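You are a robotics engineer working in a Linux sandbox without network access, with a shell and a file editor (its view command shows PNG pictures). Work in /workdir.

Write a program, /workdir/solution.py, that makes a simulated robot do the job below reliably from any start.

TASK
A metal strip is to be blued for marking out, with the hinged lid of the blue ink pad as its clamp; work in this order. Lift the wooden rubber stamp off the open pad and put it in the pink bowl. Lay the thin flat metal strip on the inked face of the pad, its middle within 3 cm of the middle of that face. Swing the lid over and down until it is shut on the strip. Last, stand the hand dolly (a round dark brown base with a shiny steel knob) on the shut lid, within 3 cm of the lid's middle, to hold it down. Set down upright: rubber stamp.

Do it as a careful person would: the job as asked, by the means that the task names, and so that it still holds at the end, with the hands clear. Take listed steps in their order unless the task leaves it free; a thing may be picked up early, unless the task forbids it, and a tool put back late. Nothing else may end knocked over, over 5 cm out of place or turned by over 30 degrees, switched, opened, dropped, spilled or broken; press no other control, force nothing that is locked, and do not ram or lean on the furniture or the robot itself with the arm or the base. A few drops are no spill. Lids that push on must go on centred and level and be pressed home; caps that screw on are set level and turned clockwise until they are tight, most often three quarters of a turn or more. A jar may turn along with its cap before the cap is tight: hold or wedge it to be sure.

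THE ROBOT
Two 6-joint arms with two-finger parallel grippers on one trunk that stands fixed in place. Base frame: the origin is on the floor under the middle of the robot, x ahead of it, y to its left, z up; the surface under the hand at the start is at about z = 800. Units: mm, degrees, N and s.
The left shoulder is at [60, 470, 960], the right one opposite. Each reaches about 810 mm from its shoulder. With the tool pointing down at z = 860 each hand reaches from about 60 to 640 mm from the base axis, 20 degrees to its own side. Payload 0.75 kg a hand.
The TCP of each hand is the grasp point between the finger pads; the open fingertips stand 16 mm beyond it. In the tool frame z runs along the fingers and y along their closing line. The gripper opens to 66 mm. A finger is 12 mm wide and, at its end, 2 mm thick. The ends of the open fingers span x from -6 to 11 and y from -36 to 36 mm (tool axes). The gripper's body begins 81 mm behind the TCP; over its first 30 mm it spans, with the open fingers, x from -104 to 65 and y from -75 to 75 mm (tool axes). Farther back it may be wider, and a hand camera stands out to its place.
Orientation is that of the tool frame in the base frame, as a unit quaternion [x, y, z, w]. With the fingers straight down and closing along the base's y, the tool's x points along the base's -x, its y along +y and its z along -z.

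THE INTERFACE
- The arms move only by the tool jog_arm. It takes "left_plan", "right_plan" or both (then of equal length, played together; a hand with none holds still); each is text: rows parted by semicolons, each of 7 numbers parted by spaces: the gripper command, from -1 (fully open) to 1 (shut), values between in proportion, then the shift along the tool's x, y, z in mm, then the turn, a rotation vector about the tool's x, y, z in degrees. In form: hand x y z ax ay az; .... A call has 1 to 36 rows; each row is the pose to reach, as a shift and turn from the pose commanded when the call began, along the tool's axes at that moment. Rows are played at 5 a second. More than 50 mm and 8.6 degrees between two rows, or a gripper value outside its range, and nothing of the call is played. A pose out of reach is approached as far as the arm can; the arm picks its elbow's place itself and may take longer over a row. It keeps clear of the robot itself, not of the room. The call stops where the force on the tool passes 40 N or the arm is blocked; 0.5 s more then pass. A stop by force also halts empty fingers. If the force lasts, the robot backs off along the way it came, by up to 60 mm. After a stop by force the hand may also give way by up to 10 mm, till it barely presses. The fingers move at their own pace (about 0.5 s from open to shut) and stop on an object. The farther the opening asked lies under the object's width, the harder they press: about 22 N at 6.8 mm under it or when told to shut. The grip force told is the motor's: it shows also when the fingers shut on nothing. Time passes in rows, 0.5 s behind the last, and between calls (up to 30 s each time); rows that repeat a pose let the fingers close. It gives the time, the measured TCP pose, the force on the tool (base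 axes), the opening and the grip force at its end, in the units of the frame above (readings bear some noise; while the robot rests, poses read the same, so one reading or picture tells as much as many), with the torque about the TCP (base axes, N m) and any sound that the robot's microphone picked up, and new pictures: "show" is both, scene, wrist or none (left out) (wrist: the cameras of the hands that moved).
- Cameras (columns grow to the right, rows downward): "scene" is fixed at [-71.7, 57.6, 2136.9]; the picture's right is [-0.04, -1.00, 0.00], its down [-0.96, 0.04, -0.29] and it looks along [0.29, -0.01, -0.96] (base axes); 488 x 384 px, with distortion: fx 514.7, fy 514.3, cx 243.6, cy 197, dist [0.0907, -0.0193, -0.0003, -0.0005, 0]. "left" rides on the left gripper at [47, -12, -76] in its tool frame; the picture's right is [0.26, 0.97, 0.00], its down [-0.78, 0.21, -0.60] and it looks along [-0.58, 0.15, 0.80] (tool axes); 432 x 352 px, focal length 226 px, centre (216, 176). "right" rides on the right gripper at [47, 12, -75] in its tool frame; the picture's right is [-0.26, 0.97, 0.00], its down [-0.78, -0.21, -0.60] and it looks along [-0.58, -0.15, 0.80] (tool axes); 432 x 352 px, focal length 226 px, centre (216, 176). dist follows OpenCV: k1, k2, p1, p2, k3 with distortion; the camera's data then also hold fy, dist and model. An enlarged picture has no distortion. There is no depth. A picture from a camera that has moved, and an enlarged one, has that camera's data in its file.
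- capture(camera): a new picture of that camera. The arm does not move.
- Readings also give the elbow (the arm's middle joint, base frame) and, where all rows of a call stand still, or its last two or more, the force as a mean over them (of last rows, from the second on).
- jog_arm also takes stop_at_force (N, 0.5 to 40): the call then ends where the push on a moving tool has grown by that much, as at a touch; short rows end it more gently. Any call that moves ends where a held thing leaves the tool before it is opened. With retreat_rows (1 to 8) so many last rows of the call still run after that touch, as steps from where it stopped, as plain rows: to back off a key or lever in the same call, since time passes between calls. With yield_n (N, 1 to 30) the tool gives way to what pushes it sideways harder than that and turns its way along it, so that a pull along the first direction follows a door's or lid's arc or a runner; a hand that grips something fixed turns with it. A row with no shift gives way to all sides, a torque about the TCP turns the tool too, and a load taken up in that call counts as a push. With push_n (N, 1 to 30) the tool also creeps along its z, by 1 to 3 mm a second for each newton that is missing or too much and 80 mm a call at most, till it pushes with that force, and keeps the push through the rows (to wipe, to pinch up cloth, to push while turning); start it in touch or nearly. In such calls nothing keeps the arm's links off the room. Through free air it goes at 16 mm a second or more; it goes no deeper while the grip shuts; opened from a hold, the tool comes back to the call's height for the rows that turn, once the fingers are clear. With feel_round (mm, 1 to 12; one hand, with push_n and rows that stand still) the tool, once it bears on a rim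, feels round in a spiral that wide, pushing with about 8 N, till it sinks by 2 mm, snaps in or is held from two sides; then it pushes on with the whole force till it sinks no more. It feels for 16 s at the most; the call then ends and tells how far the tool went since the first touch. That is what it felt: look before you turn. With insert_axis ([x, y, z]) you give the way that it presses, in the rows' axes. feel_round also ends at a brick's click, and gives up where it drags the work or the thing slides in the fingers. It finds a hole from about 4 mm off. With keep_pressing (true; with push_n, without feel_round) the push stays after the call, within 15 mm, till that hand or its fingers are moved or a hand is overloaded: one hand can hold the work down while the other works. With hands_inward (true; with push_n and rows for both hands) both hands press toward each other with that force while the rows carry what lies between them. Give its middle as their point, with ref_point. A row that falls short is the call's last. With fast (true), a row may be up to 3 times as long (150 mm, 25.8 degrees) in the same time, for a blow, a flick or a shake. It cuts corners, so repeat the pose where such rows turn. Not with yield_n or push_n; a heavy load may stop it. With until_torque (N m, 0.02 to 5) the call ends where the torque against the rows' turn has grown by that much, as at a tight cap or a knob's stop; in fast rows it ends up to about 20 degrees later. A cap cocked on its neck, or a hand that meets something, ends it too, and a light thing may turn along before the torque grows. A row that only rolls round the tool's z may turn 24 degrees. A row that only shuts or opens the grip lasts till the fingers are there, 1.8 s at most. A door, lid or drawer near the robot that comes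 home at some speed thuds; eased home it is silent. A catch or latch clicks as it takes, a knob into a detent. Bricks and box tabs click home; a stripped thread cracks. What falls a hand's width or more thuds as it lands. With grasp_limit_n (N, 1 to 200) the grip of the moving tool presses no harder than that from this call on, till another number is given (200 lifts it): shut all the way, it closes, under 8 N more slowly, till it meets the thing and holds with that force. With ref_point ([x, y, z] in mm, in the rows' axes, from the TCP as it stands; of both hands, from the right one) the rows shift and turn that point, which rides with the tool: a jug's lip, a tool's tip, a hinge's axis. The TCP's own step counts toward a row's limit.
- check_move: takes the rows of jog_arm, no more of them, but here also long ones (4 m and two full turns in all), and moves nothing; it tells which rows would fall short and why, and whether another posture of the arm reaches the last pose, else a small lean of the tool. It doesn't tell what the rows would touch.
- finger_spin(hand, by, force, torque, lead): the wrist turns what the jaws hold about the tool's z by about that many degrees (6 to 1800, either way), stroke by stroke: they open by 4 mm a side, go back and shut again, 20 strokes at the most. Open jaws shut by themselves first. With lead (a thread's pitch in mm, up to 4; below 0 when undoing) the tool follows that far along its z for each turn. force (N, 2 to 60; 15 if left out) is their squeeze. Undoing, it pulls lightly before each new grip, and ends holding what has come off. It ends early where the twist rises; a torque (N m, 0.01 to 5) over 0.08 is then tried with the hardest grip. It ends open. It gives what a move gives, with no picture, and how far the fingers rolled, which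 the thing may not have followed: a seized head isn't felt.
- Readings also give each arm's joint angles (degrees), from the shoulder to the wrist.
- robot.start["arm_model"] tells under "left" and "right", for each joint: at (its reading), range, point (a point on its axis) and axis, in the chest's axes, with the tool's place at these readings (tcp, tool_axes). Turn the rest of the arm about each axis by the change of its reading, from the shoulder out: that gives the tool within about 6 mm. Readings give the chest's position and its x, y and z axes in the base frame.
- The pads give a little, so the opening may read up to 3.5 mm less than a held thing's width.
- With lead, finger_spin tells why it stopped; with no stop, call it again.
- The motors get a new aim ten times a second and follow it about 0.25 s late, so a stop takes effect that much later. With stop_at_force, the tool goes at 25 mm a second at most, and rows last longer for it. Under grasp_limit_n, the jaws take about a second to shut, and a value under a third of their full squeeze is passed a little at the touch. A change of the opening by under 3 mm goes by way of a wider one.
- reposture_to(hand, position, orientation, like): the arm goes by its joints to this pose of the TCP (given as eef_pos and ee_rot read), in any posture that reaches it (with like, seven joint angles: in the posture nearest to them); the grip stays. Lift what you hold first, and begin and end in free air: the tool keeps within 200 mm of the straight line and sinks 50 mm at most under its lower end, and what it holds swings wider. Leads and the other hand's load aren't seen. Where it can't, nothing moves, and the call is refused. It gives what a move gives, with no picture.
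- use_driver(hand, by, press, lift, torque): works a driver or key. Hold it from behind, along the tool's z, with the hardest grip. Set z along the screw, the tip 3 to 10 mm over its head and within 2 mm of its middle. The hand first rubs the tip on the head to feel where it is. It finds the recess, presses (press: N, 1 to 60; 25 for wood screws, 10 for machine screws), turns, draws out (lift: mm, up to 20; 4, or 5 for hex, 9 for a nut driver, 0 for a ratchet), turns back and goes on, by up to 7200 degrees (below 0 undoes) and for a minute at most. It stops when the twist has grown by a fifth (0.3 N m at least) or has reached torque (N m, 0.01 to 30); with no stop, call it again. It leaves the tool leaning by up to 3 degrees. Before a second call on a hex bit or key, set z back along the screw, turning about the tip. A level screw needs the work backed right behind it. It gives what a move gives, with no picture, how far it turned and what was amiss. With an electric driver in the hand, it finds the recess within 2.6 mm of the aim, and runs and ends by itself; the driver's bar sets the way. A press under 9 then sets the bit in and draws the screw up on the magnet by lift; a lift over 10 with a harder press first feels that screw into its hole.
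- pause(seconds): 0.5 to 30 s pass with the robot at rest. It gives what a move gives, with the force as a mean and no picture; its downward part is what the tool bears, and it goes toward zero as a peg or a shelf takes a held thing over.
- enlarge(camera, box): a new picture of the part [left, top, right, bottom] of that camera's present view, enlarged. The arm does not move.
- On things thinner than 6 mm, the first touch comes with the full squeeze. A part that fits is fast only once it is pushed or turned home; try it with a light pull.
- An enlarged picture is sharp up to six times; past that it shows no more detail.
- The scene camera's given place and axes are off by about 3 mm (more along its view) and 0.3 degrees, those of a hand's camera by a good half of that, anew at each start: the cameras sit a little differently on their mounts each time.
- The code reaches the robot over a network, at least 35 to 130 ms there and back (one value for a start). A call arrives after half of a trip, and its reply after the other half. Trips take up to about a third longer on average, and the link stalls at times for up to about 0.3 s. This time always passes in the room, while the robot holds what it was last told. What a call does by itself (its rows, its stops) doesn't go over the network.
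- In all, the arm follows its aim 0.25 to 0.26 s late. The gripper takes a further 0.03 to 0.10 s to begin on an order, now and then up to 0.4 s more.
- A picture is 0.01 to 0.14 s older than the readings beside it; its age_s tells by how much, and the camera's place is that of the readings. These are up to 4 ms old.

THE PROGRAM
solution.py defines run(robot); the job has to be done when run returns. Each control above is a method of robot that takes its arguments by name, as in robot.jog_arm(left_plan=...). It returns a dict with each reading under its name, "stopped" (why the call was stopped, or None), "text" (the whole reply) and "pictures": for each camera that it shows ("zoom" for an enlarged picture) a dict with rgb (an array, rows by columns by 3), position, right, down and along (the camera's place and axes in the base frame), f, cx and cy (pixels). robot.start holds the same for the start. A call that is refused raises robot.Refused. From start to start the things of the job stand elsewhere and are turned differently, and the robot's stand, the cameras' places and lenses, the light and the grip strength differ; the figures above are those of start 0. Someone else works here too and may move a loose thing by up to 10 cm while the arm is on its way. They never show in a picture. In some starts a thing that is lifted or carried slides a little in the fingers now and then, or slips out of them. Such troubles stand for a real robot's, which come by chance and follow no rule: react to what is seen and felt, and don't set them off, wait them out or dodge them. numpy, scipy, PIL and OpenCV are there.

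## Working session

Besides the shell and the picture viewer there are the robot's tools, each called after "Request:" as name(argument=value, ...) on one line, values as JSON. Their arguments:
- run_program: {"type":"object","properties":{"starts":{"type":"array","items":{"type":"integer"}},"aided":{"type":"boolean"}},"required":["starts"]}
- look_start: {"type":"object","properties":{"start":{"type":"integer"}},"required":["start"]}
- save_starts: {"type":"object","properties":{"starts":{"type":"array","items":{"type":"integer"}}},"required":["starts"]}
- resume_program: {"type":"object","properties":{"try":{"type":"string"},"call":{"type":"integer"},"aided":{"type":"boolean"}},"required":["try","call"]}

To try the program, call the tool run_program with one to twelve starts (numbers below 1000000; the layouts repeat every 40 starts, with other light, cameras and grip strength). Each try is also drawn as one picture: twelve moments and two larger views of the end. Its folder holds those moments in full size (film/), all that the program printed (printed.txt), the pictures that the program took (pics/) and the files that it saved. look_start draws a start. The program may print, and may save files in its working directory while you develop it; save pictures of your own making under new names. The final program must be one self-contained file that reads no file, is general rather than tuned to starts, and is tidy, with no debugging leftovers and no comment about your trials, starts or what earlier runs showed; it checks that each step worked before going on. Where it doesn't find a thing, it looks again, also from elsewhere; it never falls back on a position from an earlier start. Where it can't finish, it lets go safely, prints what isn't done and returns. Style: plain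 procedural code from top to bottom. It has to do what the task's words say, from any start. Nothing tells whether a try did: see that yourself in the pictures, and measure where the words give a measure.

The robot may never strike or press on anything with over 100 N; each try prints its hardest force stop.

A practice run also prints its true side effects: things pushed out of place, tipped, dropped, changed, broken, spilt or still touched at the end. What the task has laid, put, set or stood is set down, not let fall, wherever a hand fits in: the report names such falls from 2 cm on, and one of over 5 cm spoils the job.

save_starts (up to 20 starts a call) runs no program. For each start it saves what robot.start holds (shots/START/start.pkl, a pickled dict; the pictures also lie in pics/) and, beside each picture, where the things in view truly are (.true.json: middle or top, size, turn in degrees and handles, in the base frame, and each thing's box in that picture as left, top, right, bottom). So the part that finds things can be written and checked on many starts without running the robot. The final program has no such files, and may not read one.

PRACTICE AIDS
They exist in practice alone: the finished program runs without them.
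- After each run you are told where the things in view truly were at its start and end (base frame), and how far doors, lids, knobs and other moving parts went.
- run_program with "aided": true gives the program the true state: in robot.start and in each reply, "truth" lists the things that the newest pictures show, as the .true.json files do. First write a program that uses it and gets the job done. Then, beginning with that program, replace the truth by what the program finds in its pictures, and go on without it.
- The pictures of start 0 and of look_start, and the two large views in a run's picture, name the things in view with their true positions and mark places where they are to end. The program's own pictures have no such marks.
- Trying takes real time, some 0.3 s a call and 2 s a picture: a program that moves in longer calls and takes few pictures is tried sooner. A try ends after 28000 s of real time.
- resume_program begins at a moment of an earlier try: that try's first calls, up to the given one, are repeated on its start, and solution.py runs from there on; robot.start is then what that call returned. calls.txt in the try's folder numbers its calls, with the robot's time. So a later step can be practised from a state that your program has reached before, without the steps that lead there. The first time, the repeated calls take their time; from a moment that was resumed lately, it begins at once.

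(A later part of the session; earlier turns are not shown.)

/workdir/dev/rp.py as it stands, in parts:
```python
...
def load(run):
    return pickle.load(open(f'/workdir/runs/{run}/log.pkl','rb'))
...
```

```bash
cd /workdir && python dev/build.py; d=$(ls -d runs/*start343 | tail -1); echo $d; grep -n -B3 -A3 '!!' $d/debug.txt | cut -c1-220; cat dev/chk.py; python dev/chk.py 068
```

```text
undefined set()
1539 lines
runs/073_start343
96-  locate right 208 [0.  0.4 0.6] [-0.6 -2.4  7.2] [3.1 1.5 0. ]
97-  hold [ 2.4  2.7 10.9] [-2.4 -0.5 -0.9] 0.53 35.6
98-  sight pad [-0.7  1.1 -0.4] [-0.   0.  -1.5] 0.8 0.0 0.55
99:!! 135 heard: thud
100-  touch True [1.7 1.6 8.1] tilt 1.2
101-  scene pad [484.   48.9 800. ] 0.3 0.0 0.87
102-  scene bowl [ 670.4 -168.4  800. ] 0.0 0.0 1.0
# last open-lid close view of each run, and the last one, cropped at the pad
exec(open('dev/rp.py').read())
from multiprocessing import Pool
def pic(f):
    j=json.load(open(f[:-4]+'.json')); j['rgb']=cv2.imread(f)[:,:,::-1].copy(); return j
def one(d):
    fs=sorted(glob.glob(d+'/pics/*.png')); pairs=[(a,b) for a,b in zip(fs,fs[1:]) if 'scene' in a and 'zoom' in b]
    first=search(make_view(pic(pairs[0][0])),'pad'); out=None
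    for a,b in pairs[::-1]:
        w=make_view(pic(a)); z=make_view(pic(b),w['tint']); t=search(w,'pad',first); t=fit(z,t,slack_of(t,10))
        if t['lid']>70 and t['match']>0.8:
            s=search(z,'strip'); s=fit(z,resting(s,813),slack_of(s,10))
            im=draw(z,scale=1,crop=(t['p']+UP*13,170,170),gamma=0.8); cv2.putText(im,d[-3:],(3,14),0,0.5,(255,255,255),1)
            return d,round(t['lid']),((s['p']-t['p'])@t['R'])[:2],round(s['match'],2),im
D=sorted(sum((glob.glob(f'runs/{a}_*') for a in sys.argv[1:]),[]))
with Pool(2) as p: R=p.map(one,D)
for r in R: print(*r[:4], '|', open(r[0]+'/printed.txt').read().strip()[:200])
montage([r[4] for r in R],6)Traceback (most recent call last):
  File "/workdir/dev/chk.py", line 17, in <module>
    for r in R: print(*r[:4], '|', open(r[0]+'/printed.txt').read().strip()[:200])
                       ~^^^^
TypeError: 'NoneType' object is not subscriptable
```

```bash
cd /workdir && python - <<'E'
exec(open('dev/rp.py').read())
log=load('073_start343')
for i,(n,k,o) in enumerate(log):
    if i>=124 and n=='jog_arm':
        h='left' if 'left_plan' in k else 'right'
        print(' ',i,h,len(k[h+'_plan'].split(';')),np.round(o[h+'_eef_pos']),np.round(o[h+'_wrist_force']),round(o[h+'_width'],1),o['stopped'],[l for l in o['text'].split('\n') if 'heard' in l])
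E
grep -l "heard" runs/*/debug.txt | wc -l; ls runs/*/debug.txt | wc -l; grep -B2 -A1 "heard" runs/05[0-9]*/debug.txt | cut -c1-150 | head -40
cat > solution.py <<'E'
def run(robot):
    s=robot.start
    print(s['text'][-700:])
E
```

```text
  124 right 15 [ 350. -194.  944.] [-10.  -8.  -1.] 66.0 None []
  126 right 3 [ 342. -192.  918.] [2. 0. 8.] 66.0 None []
  128 right 9 [ 353. -158.  847.] [-10.  -8.   5.] 62.1 None []
  130 right 5 [ 353. -156.  846.] [-7. -7.  2.] 34.0 None []
  131 right 4 [ 349. -165.  860.] [11. 11. -9.] 35.6 None []
  133 right 20 [486.  53. 895.] [-21. -28.  -4.] 35.6 None []
  135 right 4 [484.  53. 875.] [-12. -15.   4.] 35.6 None ['heard: thud']
  136 right 1 [485.  54. 874.] [7. 8. 7.] 35.6 None []
  137 right 1 [485.  54. 874.] [6. 6. 7.] 35.6 None []
  138 right 1 [486.  55. 874.] [12. 16. 11.] 35.6 None []
  139 right 1 [485.  55. 874.] [5. 5. 4.] 35.6 None []
  140 right 5 [484.  54. 872.] [5. 6. 3.] 57.5 None []
  141 right 5 [474.  41. 933.] [10. 13. -4.] 57.5 None []
  142 right 17 [ 247. -471. 1032.] [12.  0.  5.] 65.5 None []
32
157
runs/050_start264/debug.txt-  hold [ 3.  -0.8  2. ] [-0.1  0.1 -0.7] 0.87 34.2
runs/050_start264/debug.txt-  sight pad [-0.8  0.1 -0.7] [ 0.   0.  -0.6] 0.83 0.0 2.29
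runs/050_start264/debug.txt:!! 133 heard: thud
runs/050_start264/debug.txt-  touch True [0.2 3.5 0.3] tilt 1.1
--
runs/050_start267/debug.txt-  hold [3.4 1.7 0.3] [ 0.4 -0.1 -1.1] 0.93 34.4
runs/050_start267/debug.txt-  sight pad [ 1.4 -0.3 -1.3] [0.  0.  0.1] 0.86 0.0 0.0
runs/050_start267/debug.txt:!! 199 heard: thud
runs/050_start267/debug.txt-  touch True [0.6 3.2 1.6] tilt 0.6
--
runs/050_start274/debug.txt-  hold [ 3.3 -1.6  2.4] [-0.4  0.7  0.4] 0.89 34.3
runs/050_start274/debug.txt-  sight pad [-0.8 -1.3 -0.6] [ 0.   0.  -1.2] 0.84 0.0 3.64
runs/050_start274/debug.txt:!! 131 heard: thud
runs/050_start274/debug.txt-  touch True [-3.4 -1.3  3.2] tilt 2.4
--
runs/052_start264/debug.txt-!! stopped 133 stopped in row 1 (right hand): the force on the tool passed its limit at 40 N (the readings are from after 
runs/052_start264/debug.txt-  touch True [-1.4 -0.6  9.6] tilt 0.2
runs/052_start264/debug.txt:!! 139 heard: thud
runs/052_start264/debug.txt-  scene pad [333.6  49.  800. ] 0.8 0.0 0.98
--
runs/053_start274/debug.txt-  hold [ 3.  -1.6 -0.3] [ 0.3 -0.4 -1.2] 0.87 33.0
runs/053_start274/debug.txt-  sight pad [-0.9 -1.1  0. ] [ 0.  -0.  -1.4] 0.78 0.0 2.18
runs/053_start274/debug.txt:!! 133 heard: thud
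runs/053_start274/debug.txt-  touch True [ 1.3 -2.6  0.4] tilt 0.4
--
runs/055_start126/debug.txt-  hold [-1.5 -0.4  3.8] [ 0.  -1.3  1.7] 0.69 34.3
runs/055_start126/debug.txt-  sight pad [-3.   1.2 -0.1] [-0.   0.  -0.7] 0.79 0.0 2.49
runs/055_start126/debug.txt:!! 175 heard: thud
runs/055_start126/debug.txt-  touch True [ 2.2  0.9 -1.7] tilt 0.9
--
runs/055_start242/debug.txt-  hold [-0.  -1.1  5.6] [0.6 2.  1.2] 0.79 35.9
runs/055_start242/debug.txt-  sight pad [-0.8 -1.9 -0. ] [ 0.  -0.  -1.4] 0.8 0.0 1.51
runs/055_start242/debug.txt:!! 134 heard: thud
runs/055_start242/debug.txt-  touch True [ 0.4  2.2 -2.3] tilt 0.8
```

Request:
resume_program(try="068_start343", call=71)

```text
start 343: the program ran to its end; ended at 103 s after 0 calls; force stops 0; side effects: ink pad lid is still touched; picture: runs/074_start343/film.png
truly, at the start (base frame, mm): rubber stamp middle [474.0, 50.0, 851.0], turned -90.0 degrees; pink bowl top [670.0, -169.0, 804.0], turned 107.0 degrees; aluminium offcut middle [555.0, 231.0, 801.0], turned -90.0 degrees; ink pad middle [484.0, 50.0, 806.0], turned -90.0 degrees; ink pad lid middle [545.0, 50.0, 841.0], turned to 120.6 degrees (shut 0.0, open 170.0); hand dolly middle [358.0, -161.0, 831.0], turned -118.0 degrees; pink bowl middle [670.0, -169.0, 828.0], turned 107.0 degrees; wood chip middle [634.0, 220.0, 802.0], turned -90.0 degrees
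truly, at the end (base frame, mm): rubber stamp middle [673.0, -169.0, 842.0], turned -117.0 degrees; pink bowl top [670.0, -169.0, 804.0], turned 107.0 degrees; aluminium offcut middle [483.0, 46.0, 814.0], turned -64.0 degrees; ink pad middle [484.0, 50.0, 806.0], turned -90.0 degrees; ink pad lid middle [531.0, 50.0, 848.0], turned to 96.8 degrees (shut 0.0, open 170.0); hand dolly middle [358.0, -161.0, 831.0], turned -118.0 degrees; wood chip middle [634.0, 220.0, 802.0], turned -90.0 degrees; pink bowl middle [670.0, -169.0, 828.0], turned 107.0 degrees; small tin lid middle [915.0, -88.0, 825.0], turned -4.0 degrees; small tin lid middle [915.0, -84.0, 805.0], turned -4.0 degrees; small tin lid middle [917.0, -86.0, 815.0], turned 4.0 degrees
truly, parts that move: ink pad lid turns from 0 (shut) to 170 (open) degrees: 120.6 at the start, 96.8 to 120.8 on the way, 96.8 at the end
t: [0.687, 0.684, -0.085, 0.23]
left_wrist_force: [20.6, -14.4, -3.0]
left_moment: [0.16, 0.35, -0.11]
left_width: 66.0
left_gripper_force: 0.7
left_joint angles: [39.6, 39.8, 0.0, 68.3, 16.4, 47.1, -59.2]
left_elbow: [243.0, 318.1, 1152.0]
right_eef_pos: [241.1, -474.0, 1032.4]
right_ee_rot: [0.003, 0.999, -0.032, -0.005]
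right_wrist_force: [1.8, -0.3, -1.0]
right_moment: [0.0, -0.07, -0.04]
right_width: 66.0
right_gripper_force: 0.2
right_joint angles: [2.8, -33.6, 0.0, 125.7, -3.7, 88.7, 3.2]
right_elbow: [-55.9, -475.9, 1243.0]
left joints allow a turn about the tool's z of: [110.0, -230.0]
chest position: [-0.0, 0.0, 960.0]
chest axes: [[1.0, 0.0, 0.0], [0.0, 1.0, 0.0], [0.0, 0.0, 1.0]]
```

```bash
cd /workdir && python dev/build.py; d=$(ls -d runs/*start343 | tail -1); echo $d; cat $d/printed.txt
```

```text
undefined set()
1539 lines
runs/074_start343
t: [0.687, 0.684, -0.085, 0.23]
left_wrist_force: [20.6, -14.4, -3.0]
left_moment: [0.16, 0.35, -0.11]
left_width: 66.0
left_gripper_force: 0.7
left_joint angles: [39.6, 39.8, 0.0, 68.3, 16.4, 47.1, -59.2]
left_elbow: [243.0, 318.1, 1152.0]
right_eef_pos: [241.1, -474.0, 1032.4]
right_ee_rot: [0.003, 0.999, -0.032, -0.005]
right_wrist_force: [1.8, -0.3, -1.0]
right_moment: [0.0, -0.07, -0.04]
right_width: 66.0
right_gripper_force: 0.2
right_joint angles: [2.8, -33.6, 0.0, 125.7, -3.7, 88.7, 3.2]
right_elbow: [-55.9, -475.9, 1243.0]
left joints allow a turn about the tool's z of: [110.0, -230.0]
chest position: [-0.0, 0.0, 960.0]
chest axes: [[1.0, 0.0, 0.0], [0.0, 1.0, 0.0], [0.0, 0.0, 1.0]]
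```

```bash
cd /workdir && sed -i 's/^with Pool(2) as p: R=p.map(one,D)$/with Pool(2) as p: R=p.map(one,D)\nprint("no open-lid view:",[d for d,r in zip(D,R) if not r]); R=[r for r in R if r]/' dev/chk.py && python dev/build.py && cp solution.py dev/final_v7.py && cp -r src dev/src_v10 && diff dev/final_v6.py solution.py
```

```text
undefined set()
1539 lines
80a81
> STRIP_ON_EDGE = [("steel", box((-1.8, 1.8), (-25, 25), (15.8, 16)))]
93,94c94,95
< def make_thing(kind, place, axes=np.eye(3), lid=0.0, leaning=False):
<     return {"kind": kind, "p": np.array(place, float), "R": axes, "lid": lid, "leaning": leaning}
---
> def make_thing(kind, place, axes=np.eye(3), lid=0.0, leaning=False, on_edge=False):
>     return {"kind": kind, "p": np.array(place, float), "R": axes, "lid": lid, "leaning": leaning, "on_edge": on_edge}
104c105,106
<     parts = [(colour, thing["p"] + points @ thing["R"].T) for colour, points in SHAPES[thing["kind"]]]
---
>     shape = STRIP_ON_EDGE if thing["on_edge"] else SHAPES[thing["kind"]]
>     parts = [(colour, thing["p"] + points @ thing["R"].T) for colour, points in shape]
263a266,279
> def strip_likeness(view, strip, around):
>     """How far the strip's outline is filled with metal and has a known surface around it, from 0 to 1.
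> 
>     A thin bright line is a strip on edge only if one surface lies beside it and beyond its ends; else it is a rim.
>     """
>     half, top = (0, 16) if strip["on_edge"] else (5, 3)
>     inside, *beyond = (project(view, strip["p"] + slab((-half, half), along, (top, top)) @ strip["R"].T)[None]
>                        for along in ((-22, 22), (-33, -29), (29, 33)))
>     shares = np.array([[sample(view["is"][colour], pixels).mean() for pixels in (inside, around, *beyond)]
>                        for colour in ("wood", "blue", "pink", "brown")])
>     beside = shares[:, 1:].min(1).max() ** 3 if strip["on_edge"] else shares[:, 1].sum()
>     return min(1.0, beside / 0.7) * min(1.0, 1.15 - 1.15 * shares[:2, 0].sum())
> 
> 
275,278c291
<         beside = sum(sample(view["is"][colour], edges["around"]) for colour in ("wood", "blue", "pink", "brown"))
<         inside = project(view, thing["p"] + slab((-5, 5), (-22, 22), (3, 3)) @ thing["R"].T)[None]
<         bare = sum(sample(view["is"][colour], inside) for colour in ("wood", "blue"))
<         match *= min(1.0, beside.mean() / 0.7) * min(1.0, 1.15 - 1.15 * bare.mean())
---
>         match *= strip_likeness(view, thing, edges["around"])
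351c364,369
<     """Poses in which a thing of this kind might lie or lean in the view."""
---
>     """Poses in which a thing of this kind might stand on edge, lie or lean in the view."""
>     if kind == "strip" and not leaning:
>         return [make_thing(kind, place, turn(UP * yaw), on_edge=True)
>                 for place in spots(view, "steel", 16, 16, 14) for yaw in range(0, 180, 20)]
>     if kind not in LYING:
>         return []
374c392
<     return thing["leaning"] or tilt_of(thing) > 10
---
>     return thing["leaning"] or thing["on_edge"] or tilt_of(thing) > 10
390c408
<         if kind in LYING and best["match"] < (0.94 if fell else 0.8):
---
>         if best["match"] < (0.94 if fell else 0.8):
392c410
<             if toppled["match"] and merit(toppled) > best["match"] and tilt_of(toppled) > 12:
---
>             if toppled["match"] and merit(toppled) > best["match"] and (toppled["on_edge"] or tilt_of(toppled) > 12):
1030,1031c1048,1052
<                 point[2] = thing["p"][2] - (R @ TIP_CORNER)[2]
<                 yield (lean + abs(along), (point, R), 16.0) if quarter % 180 else (lean + 25, (point, R), 50.0)
---
>                 point[2] = thing["p"][2] - (R @ TIP_CORNER)[2] + (5 if thing["on_edge"] else 0)
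>                 if quarter % 180:
>                     yield lean + abs(along), (point, R), 16.0
>                 elif not thing["on_edge"]:
>                     yield lean + 25, (point, R), 50.0
1140a1162,1171
> def edgewise(held, width):
>     """Whether this opening of the fingers tells that a strip stands on its edge between them."""
>     return held["kind"] == "strip" and 0.8 < width < 5
> 
> 
> def rolled(held, hand, width):
>     """A strip on its edge, taken to lie so that the hand leans aside to set it down; it then falls flat."""
>     return dict(held, R=turn([30 if hand == "left" else -30, 0, 0]) @ held["R"], width=width, on_edge=False)
> 
> 
1143c1174
<     hand, hover = plan["hand"], 10 if thing["kind"] == "strip" else 0
---
>     hand, hover = plan["hand"], 10 if thing["kind"] == "strip" and not thing["on_edge"] else 0
1163,1165c1194,1195
<     if thing["kind"] == "strip" and 0.8 < width < 5:
<         # The strip has flipped onto its edge. Set down with the hand rolled aside, it will fall flat.
<         rig[hand]["held"] = dict(held, R=turn([30 if hand == "left" else -30, 0, 0]) @ held["R"])
---
>     if edgewise(held, width):
>         rig[hand]["held"] = rolled(held, hand, width)
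1167c1197
<         rig[hand]["held"] = held
---
>         rig[hand]["held"] = dict(held, on_edge=False)
1173,1175c1203,1207
<     arm = rig[hand]
<     if arm["held"] and rig["now"][hand + "_width"] < arm["held"]["width"] / 4:
<         rig["fell"].add(arm["held"]["kind"])
---
>     arm, held, width = rig[hand], rig[hand]["held"], rig["now"][hand + "_width"]
>     if held and edgewise(held, width) and not edgewise(held, held["width"]):
>         arm["held"] = rolled(held, hand, width)
>     elif held and width < held["width"] / 4:
>         rig["fell"].add(held["kind"])
1456c1488,1489
<         done["strip"] = flat_distance(strip["p"], pad["p"]) < 22 + margin and (corners - margin < (35, 54)).all()
---
>         on_face = flat_distance(strip["p"], pad["p"]) < 22 + margin and (corners - margin < (35, 54)).all()
>         done["strip"] = on_face and not strip["on_edge"]
```

Request:
run_program(starts=[352,353,354,355,356,357,358,359,360,361,362,363])

```text
start 352: the program ran to its end; ended at 183 s after 134 calls; force stops 0; side effects: none; picture: runs/075_start352/film.png
truly, at the start (base frame, mm): rubber stamp middle [390.0, 12.0, 851.0], turned -90.0 degrees; pink bowl top [582.0, -150.0, 804.0], turned 148.0 degrees; aluminium offcut middle [509.0, 151.0, 801.0], turned -90.0 degrees; ink pad middle [400.0, 12.0, 806.0], turned -90.0 degrees; ink pad lid middle [461.0, 12.0, 841.0], turned to 120.6 degrees (shut 0.0, open 170.0); hand dolly middle [390.0, -124.0, 831.0], turned 180.0 degrees; wood chip middle [550.0, 182.0, 802.0], turned -90.0 degrees; pink bowl middle [582.0, -150.0, 828.0], turned 148.0 degrees
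truly, at the end (base frame, mm): rubber stamp middle [581.0, -147.0, 842.0], turned -114.0 degrees; ink pad middle [402.0, 14.0, 806.0], turned -90.0 degrees; ink pad lid middle [401.0, 14.0, 816.0], turned to 0.6 degrees (shut 0.0, open 170.0); hand dolly middle [401.0, 15.0, 850.0], turned -171.0 degrees; large loaf tin set middle [645.0, -500.0, 855.0], turned -90.0 degrees
truly, parts that move: ink pad lid turns from 0 (shut) to 170 (open) degrees: 120.6 at the start, 0.3 to 122.9 on the way, 0.6 at the end

start 353: the program ran to its end; ended at 188 s after 119 calls; force stops 0; side effects: none; picture: runs/075_start353/film.png
truly, at the start (base frame, mm): rubber stamp middle [282.0, 0.0, 851.0], turned -90.0 degrees; pink bowl top [372.0, -190.0, 804.0], turned -90.0 degrees; aluminium offcut middle [360.0, 144.0, 801.0], turned -90.0 degrees; ink pad middle [292.0, 0.0, 806.0], turned -90.0 degrees; ink pad lid middle [353.0, 0.0, 841.0], turned to 120.6 degrees (shut 0.0, open 170.0); hand dolly middle [239.0, -119.0, 831.0], turned 74.0 degrees; wood chip middle [442.0, 170.0, 802.0], turned -90.0 degrees; pink bowl middle [372.0, -190.0, 828.0], turned -90.0 degrees
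truly, at the end (base frame, mm): rubber stamp middle [375.0, -190.0, 842.0], turned -114.0 degrees; pink bowl top [373.0, -190.0, 804.0], turned -90.0 degrees; ink pad middle [293.0, 2.0, 806.0], turned -90.0 degrees; ink pad lid middle [292.0, 2.0, 817.0], turned to 0.6 degrees (shut 0.0, open 170.0); hand dolly middle [295.0, 2.0, 850.0], turned 74.0 degrees; pink bowl middle [373.0, -190.0, 828.0], turned -90.0 degrees; wood chip middle [442.0, 170.0, 802.0], turned -90.0 degrees; large loaf tin set middle [645.0, -550.0, 855.0], turned -90.0 degrees
truly, parts that move: ink pad lid turns from 0 (shut) to 170 (open) degrees: 120.6 at the start, 0.2 to 121.8 on the way, 0.6 at the end

start 354: the program ran to its end; ended at 244 s after 180 calls; force stops 0; side effects: none; picture: runs/075_start354/film.png
truly, at the start (base frame, mm): rubber stamp middle [493.0, -50.0, 851.0], turned -90.0 degrees; pink bowl top [670.0, -187.0, 804.0], turned 6.0 degrees; aluminium offcut middle [568.0, 21.0, 801.0], turned -90.0 degrees; ink pad middle [503.0, -50.0, 806.0], turned -90.0 degrees; ink pad lid middle [564.0, -50.0, 841.0], turned to 120.6 degrees (shut 0.0, open 170.0); hand dolly middle [312.0, -236.0, 831.0], turned -142.0 degrees; wood chip middle [653.0, 120.0, 802.0], turned -90.0 degrees
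truly, at the end (base frame, mm): rubber stamp middle [672.0, -185.0, 842.0], turned -111.0 degrees; aluminium offcut middle [498.0, -52.0, 814.0], turned -68.0 degrees; ink pad middle [500.0, -49.0, 806.0], turned -89.0 degrees; ink pad lid middle [499.0, -49.0, 817.0], turned to 0.6 degrees (shut 0.0, open 170.0); hand dolly middle [501.0, -44.0, 850.0], turned -142.0 degrees
truly, parts that move: ink pad lid turns from 0 (shut) to 170 (open) degrees: 120.6 at the start, 0.4 to 121.4 on the way, 0.6 at the end

start 355: the program ran to its end; ended at 194 s after 147 calls; force stops 0; side effects: none; picture: runs/075_start355/film.png
truly, at the start (base frame, mm): rubber stamp middle [530.0, 50.0, 851.0], turned -90.0 degrees; pink bowl top [656.0, -150.0, 804.0], turned -132.0 degrees; aluminium offcut middle [623.0, 212.0, 801.0], turned -90.0 degrees; ink pad middle [540.0, 50.0, 806.0], turned -90.0 degrees; ink pad lid middle [601.0, 50.0, 841.0], turned to 120.6 degrees (shut 0.0, open 170.0); hand dolly middle [443.0, -151.0, 831.0], turned -119.0 degrees; pink bowl middle [656.0, -150.0, 828.0], turned -132.0 degrees
truly, at the end (base frame, mm): rubber stamp middle [658.0, -147.0, 842.0], turned -112.0 degrees; ink pad middle [538.0, 53.0, 806.0], turned -89.0 degrees; ink pad lid middle [537.0, 53.0, 817.0], turned to 0.6 degrees (shut 0.0, open 170.0); hand dolly middle [535.0, 55.0, 850.0], turned -133.0 degrees; large loaf tin set middle [645.0, -500.0, 855.0], turned -90.0 degrees
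truly, parts that move: ink pad lid turns from 0 (shut) to 170 (open) degrees: 120.6 at the start, 0.3 to 121.4 on the way, 0.6 at the end

start 356: the program ran to its end; ended at 173 s after 135 calls; force stops 0; side effects: none; picture: runs/075_start356/film.png
truly, at the start (base frame, mm): rubber stamp middle [284.0, 50.0, 851.0], turned -90.0 degrees; pink bowl top [477.0, -93.0, 804.0], turned -166.0 degrees; aluminium offcut middle [369.0, 253.0, 801.0], turned -90.0 degrees; ink pad middle [294.0, 50.0, 806.0], turned -90.0 degrees; ink pad lid middle [355.0, 50.0, 841.0], turned to 120.6 degrees (shut 0.0, open 170.0); hand dolly middle [246.0, -111.0, 831.0], turned 89.0 degrees; pink bowl middle [477.0, -93.0, 828.0], turned -166.0 degrees; wood chip middle [444.0, 220.0, 802.0], turned -90.0 degrees
truly, at the end (base frame, mm): rubber stamp middle [476.0, -91.0, 842.0], turned -113.0 degrees; pink bowl top [477.0, -93.0, 804.0], turned -166.0 degrees; ink pad middle [293.0, 51.0, 806.0], turned -90.0 degrees; ink pad lid middle [292.0, 51.0, 817.0], turned to 0.6 degrees (shut 0.0, open 170.0); hand dolly middle [292.0, 51.0, 850.0], turned 93.0 degrees; wood chip middle [444.0, 220.0, 802.0], turned -90.0 degrees; large loaf tin set middle [645.0, -500.0, 855.0], turned -90.0 degrees
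truly, parts that move: ink pad lid turns from 0 (shut) to 170 (open) degrees: 120.6 at the start, 0.3 to 121 on the way, 0.6 at the end

start 357: the program ran to its end; ended at 191 s after 144 calls; force stops 0; side effects: none; picture: runs/075_start357/film.png
truly, at the start (base frame, mm): rubber stamp middle [350.0, 50.0, 851.0], turned -90.0 degrees; pink bowl top [539.0, -90.0, 804.0], turned -60.0 degrees; aluminium offcut middle [403.0, 261.0, 801.0], turned -90.0 degrees; ink pad middle [360.0, 50.0, 806.0], turned -90.0 degrees; ink pad lid middle [421.0, 50.0, 841.0], turned to 120.6 degrees (shut 0.0, open 170.0); hand dolly middle [285.0, -124.0, 831.0], turned 33.0 degrees; pink bowl middle [539.0, -90.0, 828.0], turned -60.0 degrees; wood chip middle [510.0, 220.0, 802.0], turned -90.0 degrees
truly, at the end (base frame, mm): rubber stamp middle [535.0, -87.0, 842.0], turned -112.0 degrees; ink pad middle [361.0, 51.0, 806.0], turned -90.0 degrees; ink pad lid middle [360.0, 51.0, 817.0], turned to 0.6 degrees (shut 0.0, open 170.0); hand dolly middle [360.0, 53.0, 850.0], turned 36.0 degrees; wood chip middle [510.0, 220.0, 802.0], turned -90.0 degrees
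truly, parts that move: ink pad lid turns from 0 (shut) to 170 (open) degrees: 120.6 at the start, 0.2 to 123.4 on the way, 0.6 at the end

start 358: the program ran to its end; ended at 214 s after 156 calls; force stops 0; side effects: none; picture: runs/075_start358/film.png
truly, at the start (base frame, mm): rubber stamp middle [550.0, 50.0, 851.0], turned -90.0 degrees; pink bowl top [701.0, -159.0, 804.0], turned -157.0 degrees; aluminium offcut middle [492.0, 117.0, 801.0], turned -90.0 degrees; ink pad middle [560.0, 50.0, 806.0], turned -90.0 degrees; ink pad lid middle [621.0, 50.0, 841.0], turned to 120.6 degrees (shut 0.0, open 170.0); hand dolly middle [405.0, -159.0, 831.0], turned -49.0 degrees; wood chip middle [710.0, 220.0, 802.0], turned -90.0 degrees
truly, at the end (base frame, mm): rubber stamp middle [704.0, -162.0, 842.0], turned -112.0 degrees; ink pad middle [561.0, 54.0, 806.0], turned -90.0 degrees; ink pad lid middle [560.0, 54.0, 817.0], turned to 0.6 degrees (shut 0.0, open 170.0); hand dolly middle [563.0, 55.0, 850.0], turned -87.0 degrees
truly, parts that move: ink pad lid turns from 0 (shut) to 170 (open) degrees: 120.6 at the start, 0.3 to 121.9 on the way, 0.6 at the end

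start 359: the program ran to its end; ended at 215 s after 149 calls; force stops 0; side effects: none; picture: runs/075_start359/film.png
truly, at the start (base frame, mm): rubber stamp middle [377.0, 0.0, 851.0], turned -90.0 degrees; pink bowl top [579.0, -126.0, 804.0], turned 83.0 degrees; aluminium offcut middle [282.0, 165.0, 801.0], turned -90.0 degrees; ink pad middle [387.0, 0.0, 806.0], turned -90.0 degrees; ink pad lid middle [448.0, 0.0, 841.0], turned to 120.6 degrees (shut 0.0, open 170.0); hand dolly middle [304.0, -184.0, 831.0], turned 26.0 degrees; wood chip middle [537.0, 170.0, 802.0], turned -90.0 degrees; pink bowl middle [579.0, -126.0, 828.0], turned 83.0 degrees
truly, at the end (base frame, mm): rubber stamp middle [577.0, -124.0, 842.0], turned -111.0 degrees; aluminium offcut middle [390.0, -2.0, 814.0], turned 125.0 degrees; ink pad middle [388.0, -1.0, 806.0], turned -90.0 degrees; ink pad lid middle [388.0, -1.0, 817.0], turned to 0.6 degrees (shut 0.0, open 170.0); hand dolly middle [388.0, 0.0, 850.0], turned 30.0 degrees
truly, parts that move: ink pad lid turns from 0 (shut) to 170 (open) degrees: 120.6 at the start, 0.5 to 121.5 on the way, 0.6 at the end

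start 360: the program ran to its end; ended at 210 s after 139 calls; force stops 1, the hardest at 40 N; side effects: none; picture: runs/075_start360/film.png
truly, at the start (base frame, mm): rubber stamp middle [390.0, 107.0, 851.0], turned -90.0 degrees; pink bowl top [531.0, -192.0, 804.0], turned 115.0 degrees; aluminium offcut middle [311.0, 246.0, 801.0], turned -90.0 degrees; ink pad middle [400.0, 107.0, 806.0], turned -90.0 degrees; ink pad lid middle [461.0, 107.0, 841.0], turned to 120.6 degrees (shut 0.0, open 170.0); hand dolly middle [286.0, 45.0, 831.0], turned 48.0 degrees; pink bowl middle [531.0, -192.0, 828.0], turned 115.0 degrees; wood chip middle [550.0, 277.0, 802.0], turned -90.0 degrees
truly, at the end (base frame, mm): rubber stamp middle [533.0, -191.0, 842.0], turned -122.0 degrees; ink pad middle [401.0, 105.0, 806.0], turned -91.0 degrees; ink pad lid middle [401.0, 105.0, 817.0], turned to 0.6 degrees (shut 0.0, open 170.0); hand dolly middle [402.0, 105.0, 850.0], turned 33.0 degrees; wood chip middle [550.0, 277.0, 802.0], turned -90.0 degrees; large loaf tin set middle [645.0, -550.0, 855.0], turned -90.0 degrees; pink bowl middle [533.0, -191.0, 828.0], turned 116.0 degrees
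truly, parts that move: ink pad lid turns from 0 (shut) to 170 (open) degrees: 120.6 at the start, 0.3 to 123.6 on the way, 0.6 at the end

start 361: the program ran to its end; ended at 178 s after 124 calls; force stops 0; side effects: none; picture: runs/075_start361/film.png
truly, at the start (base frame, mm): rubber stamp middle [490.0, 113.0, 851.0], turned -90.0 degrees; pink bowl top [675.0, -192.0, 804.0], turned -113.0 degrees; aluminium offcut middle [499.0, 324.0, 801.0], turned -90.0 degrees; ink pad middle [500.0, 113.0, 806.0], turned -90.0 degrees; ink pad lid middle [561.0, 113.0, 841.0], turned to 120.6 degrees (shut 0.0, open 170.0); hand dolly middle [324.0, 5.0, 831.0], turned -7.0 degrees
truly, at the end (base frame, mm): rubber stamp middle [676.0, -191.0, 842.0], turned -140.0 degrees; ink pad middle [497.0, 114.0, 806.0], turned -90.0 degrees; ink pad lid middle [497.0, 114.0, 817.0], turned to 0.6 degrees (shut 0.0, open 170.0); hand dolly middle [500.0, 112.0, 850.0], turned 14.0 degrees
truly, parts that move: ink pad lid turns from 0 (shut) to 170 (open) degrees: 120.6 at the start, 0.4 to 121.7 on the way, 0.6 at the end

start 362: the program ran to its end; ended at 175 s after 131 calls; force stops 0; side effects: none; picture: runs/075_start362/film.png
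truly, at the start (base frame, mm): rubber stamp middle [561.0, -50.0, 851.0], turned -90.0 degrees; pink bowl top [699.0, -232.0, 804.0], turned 154.0 degrees; aluminium offcut middle [582.0, 106.0, 801.0], turned -90.0 degrees; ink pad middle [571.0, -50.0, 806.0], turned -90.0 degrees; ink pad lid middle [632.0, -50.0, 841.0], turned to 120.6 degrees (shut 0.0, open 170.0); hand dolly middle [353.0, -182.0, 831.0], turned -114.0 degrees; pink bowl middle [699.0, -232.0, 828.0], turned 154.0 degrees
truly, at the end (base frame, mm): rubber stamp middle [698.0, -230.0, 842.0], turned -110.0 degrees; pink bowl top [700.0, -232.0, 804.0], turned 154.0 degrees; aluminium offcut middle [567.0, -52.0, 814.0], turned -66.0 degrees; ink pad middle [569.0, -50.0, 806.0], turned -90.0 degrees; ink pad lid middle [568.0, -50.0, 817.0], turned to 0.6 degrees (shut 0.0, open 170.0); hand dolly middle [568.0, -50.0, 850.0], turned -119.0 degrees
truly, parts that move: ink pad lid turns from 0 (shut) to 170 (open) degrees: 120.6 at the start, 0.3 to 121.9 on the way, 0.6 at the end

start 363: the program ran to its end; ended at 191 s after 142 calls; force stops 0; side effects: none; picture: runs/075_start363/film.png
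truly, at the start (base frame, mm): rubber stamp middle [341.0, 100.0, 851.0], turned -90.0 degrees; pink bowl top [514.0, -37.0, 804.0], turned 56.0 degrees; aluminium offcut middle [471.0, 213.0, 801.0], turned -90.0 degrees; ink pad middle [351.0, 100.0, 806.0], turned -90.0 degrees; ink pad lid middle [412.0, 100.0, 841.0], turned to 120.6 degrees (shut 0.0, open 170.0); hand dolly middle [303.0, -28.0, 831.0], turned -83.0 degrees; pink bowl middle [514.0, -37.0, 828.0], turned 56.0 degrees; wood chip middle [501.0, 270.0, 802.0], turned -90.0 degrees
truly, at the end (base frame, mm): rubber stamp middle [512.0, -34.0, 842.0], turned -106.0 degrees; pink bowl top [515.0, -36.0, 804.0], turned 56.0 degrees; ink pad middle [352.0, 98.0, 806.0], turned -90.0 degrees; ink pad lid middle [351.0, 98.0, 816.0], turned to 0.6 degrees (shut 0.0, open 170.0); hand dolly middle [350.0, 98.0, 850.0], turned -73.0 degrees; wood chip middle [501.0, 270.0, 802.0], turned -90.0 degrees
truly, parts that move: ink pad lid turns from 0 (shut) to 170 (open) degrees: 120.6 at the start, 0.2 to 120.7 on the way, 0.6 at the end
```

```bash
cd /workdir && python dev/chk.py 075; for d in runs/075_*; do echo -n "$(basename $d):$(ls $d/pics | grep -c 'scene.png') "; done; echo; python dev/ex.py 075_start354 075_start358 075_start359 075_start360; cat runs/075_start360/calls.txt | sed 's/ s / /; s/jog_arm/j/; s/capture/C/; s/enlarge/E/' | tr '\n' ';'
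```

```text
no open-lid view: []
runs/075_start352 87 [-7.5  0.7] 1.0 | 
runs/075_start353 84 [-2.3 -3.2] 1.0 | 
runs/075_start354 85 [-1.9 -2.7] 1.0 | 
runs/075_start355 88 [ 1.2 -4. ] 1.0 | 
runs/075_start356 83 [-1.2 -1.7] 0.99 | 
runs/075_start357 88 [ 0.9 -0.9] 1.0 | 
runs/075_start358 87 [-0.2 -3.8] 0.98 | 
runs/075_start359 87 [ 1.5 -0.3] 1.0 | 
runs/075_start360 92 [-5.  -1.6] 1.0 | 
runs/075_start361 86 [ 0.9 -2.2] 1.0 | 
runs/075_start362 85 [-2.7 -1.6] 1.0 | 
runs/075_start363 120 [-3.5 -2.2] 1.0 | 
075_start352:7 075_start353:7 075_start354:9 075_start355:7 075_start356:7 075_start357:8 075_start358:8 075_start359:8 075_start360:8 075_start361:7 075_start362:7 075_start363:7 
runs/075_start354
  004 : pad[507 -49] lid122 bowl[ 674 -187] stamp[496 -46] strip[580  24] m0.6 dolly[ 314 -235]
  036 r010..023 x5: stamp[ 677 -186] strip[ 309 -230] m0.6
  066 l043..061 x5: strip[509  24]
  085 l072..080 x3: strip[532  80]
  123 l091..109 x5: strip[503 -48]
  143 r128..137 x3: pad[506 -49] lid85
  174 r148..172 x4: pad[501 -50] lid23
  204 r179..191 x5: dolly[503 -39]
runs/075_start358
  004 : pad[564  49] lid121 bowl[ 705 -161] stamp[553  50] strip[497 115] dolly[ 408 -160]
  046 r010..029 x6: stamp[ 709 -164]
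  087 l052..073 x5: strip[565  49]
  105 l093..098 x3: pad[566  53] lid85
  135 l111..132 x4: pad[562  52] lid32
  147 l140..143 x2: dolly[ 381 -254]
  181 r152..165 x5: dolly[565  54]
runs/075_start359
  004 : pad[388  -3] lid121 bowl[ 580 -130] stamp[376   0] m0.6 strip[283 161] dolly[ 304 -187]
  037 r011..023 x5: stamp[ 579 -126]
  055 l044..049 x3: strip[346 196]
  093 l062..081 x5: strip[390  -3]
  113 r099..106 x3: pad[390  -5] lid86
  143 r118..140 x4: pad[387  -6] lid20
  176 r148..158 x5: dolly[386   3]
runs/075_start360
  004 : pad[396 101] lid121 bowl[ 529 -197] stamp[383 104] strip[306 239] dolly[281  38]
  036 r010..022 x5: stamp[ 532 -197]
  073 l043..061 x5: strip[391  99]
  091 l079..083 x3: pad[398 100] lid92
  118 l097..115 x4: pad[396 100] lid0
  134 l124..129 x3: dolly[303 101]
  161 l139..150 x5: dolly[393 103]
1 2.6 j;2 5.8 j;3 5.9 C;4 7.0 E;5 7.4 E;6 8.3 E;7 13.9 j;8 14.0 C;9 15.3 j;10 15.4 C;11 18.1 j;12 18.9 j;13 19.0 C;14 21.2 j;15 22.6 j;16 22.7 C;17 29.2 j;18 29.3 C;19 31.5 j;20 32.3 j;21 33.1 j;22 33.9 j;23 34.7 j;24 35.6 j;25 36.4 j;26 37.3 j;27 40.0 j;28 41.6 j;29 44.8 j;30 44.9 C;31 45.4 E;32 45.7 E;33 49.1 E;34 49.6 E;35 54.3 j;36 54.4 C;37 56.6 j;38 56.6 C;39 59.4 j;40 59.5 C;41 60.7 j;42 61.5 j;43 62.3 j;44 63.1 j;45 63.9 j;46 65.2 j;47 66.4 j;48 67.9 j;49 68.0 C;50 71.8 j;51 71.9 C;52 73.7 j;53 74.5 j;54 75.3 j;55 76.1 j;56 76.9 j;57 77.7 j;58 80.0 j;59 81.6 j;60 85.4 j;61 85.5 C;62 86.0 E;63 86.3 E;64 90.1 E;65 95.4 j;66 95.5 C;67 97.0 j;68 97.1 C;69 100.3 j;70 100.5 C;71 107.6 j;72 109.0 j;73 110.6 j;74 115.6 j;75 115.7 C;76 116.3 E;77 116.6 E;78 120.3 E;79 124.5 j;80 124.6 C;81 126.2 j;82 126.3 C;83 128.4 j;84 130.6 j;85 131.5 j;86 131.6 C;87 133.2 j;88 139.9 j;89 140.7 j;90 141.5 j;91 142.3 j;92 143.1 j;93 143.9 j;94 145.5 j;95 146.9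 j;96 147.0 C;97 151.3 j;98 151.4 C;99 151.9 E;100 152.2 E;101 155.6 E;102 159.6 j;103 159.6 C;104 161.3 j;105 161.4 C;106 164.5 j;107 165.3 j;108 165.4 C;109 167.5 j;110 169.1 j;111 172.7 j;112 172.8 C;113 173.3 E;114 173.6 E;115 177.3 E;116 180.9 j;117 181.0 C;118 182.6 j;119 182.7 C;120 185.6 j;121 185.7 C;122 188.1 j;123 189.5 j;124 189.6 C;125 192.6 j;126 192.7 C;127 194.6 j;128 195.4 j;129 196.2 j;130 197.0 j;131 197.8 j;132 198.6 j;133 201.0 j;134 202.7 j;135 205.9 j;136 206.0 C;137 206.5 E;138 206.8 E;139 210.3 E;
```

View /workdir/dev/a.png

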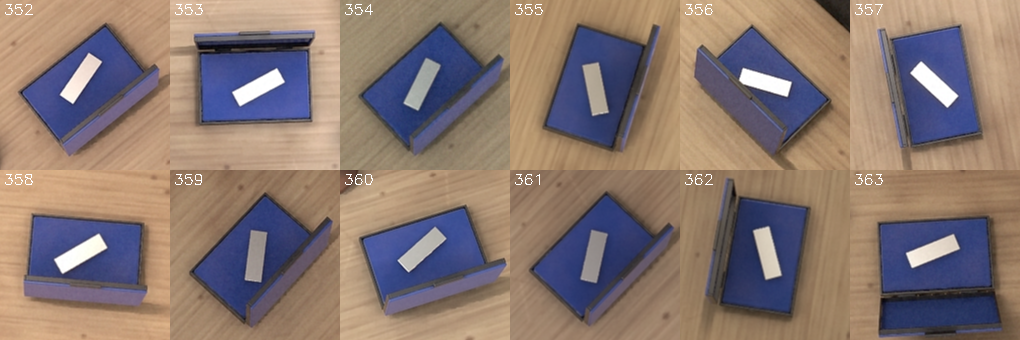

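```bash
cd /workdir && python - <<'E'
import cv2,numpy as np,glob
fs=[f for f in sorted(glob.glob('runs/075_start354/pics/*left.png')) if 43<int(f.split('/')[-1][:3])<=82]
ims=[]
for f in fs[:8]:
    im=cv2.resize(cv2.imread(f),(324,264)); cv2.putText(im,f.split('/')[-1][:3],(5,20),0,0.6,(0,255,0),2); ims.append(im)
while len(ims)%4: ims.append(ims[0]*0)
cv2.imwrite('dev/a.png',np.vstack([np.hstack(ims[i:i+4]) for i in range(0,len(ims),4)]))
E
sed -n 34,72p runs/075_start354/calls.txt | sed 's/ s / /; s/jog_arm/j/; s/capture/C/; s/enlarge/E/' | tr '\n' ';'
```

```text
34 46.4 E;35 51.2 j;36 51.3 C;37 53.8 j;38 54.0 C;39 56.4 j;40 56.4 C;41 57.5 j;42 58.3 j;43 59.1 j;44 59.9 j;45 60.7 j;46 61.5 j;47 63.9 j;48 65.8 j;49 65.8 C;50 69.3 j;51 69.4 C;52 71.3 j;53 73.0 j;54 77.6 j;55 77.7 C;56 78.3 E;57 78.6 E;58 79.6 E;59 84.2 j;60 84.4 C;61 86.4 j;62 86.5 C;63 89.2 j;64 90.0 j;65 90.8 j;66 91.6 j;67 91.7 C;68 93.6 j;69 95.2 j;70 100.0 j;71 100.1 C;72 100.7 E;
```

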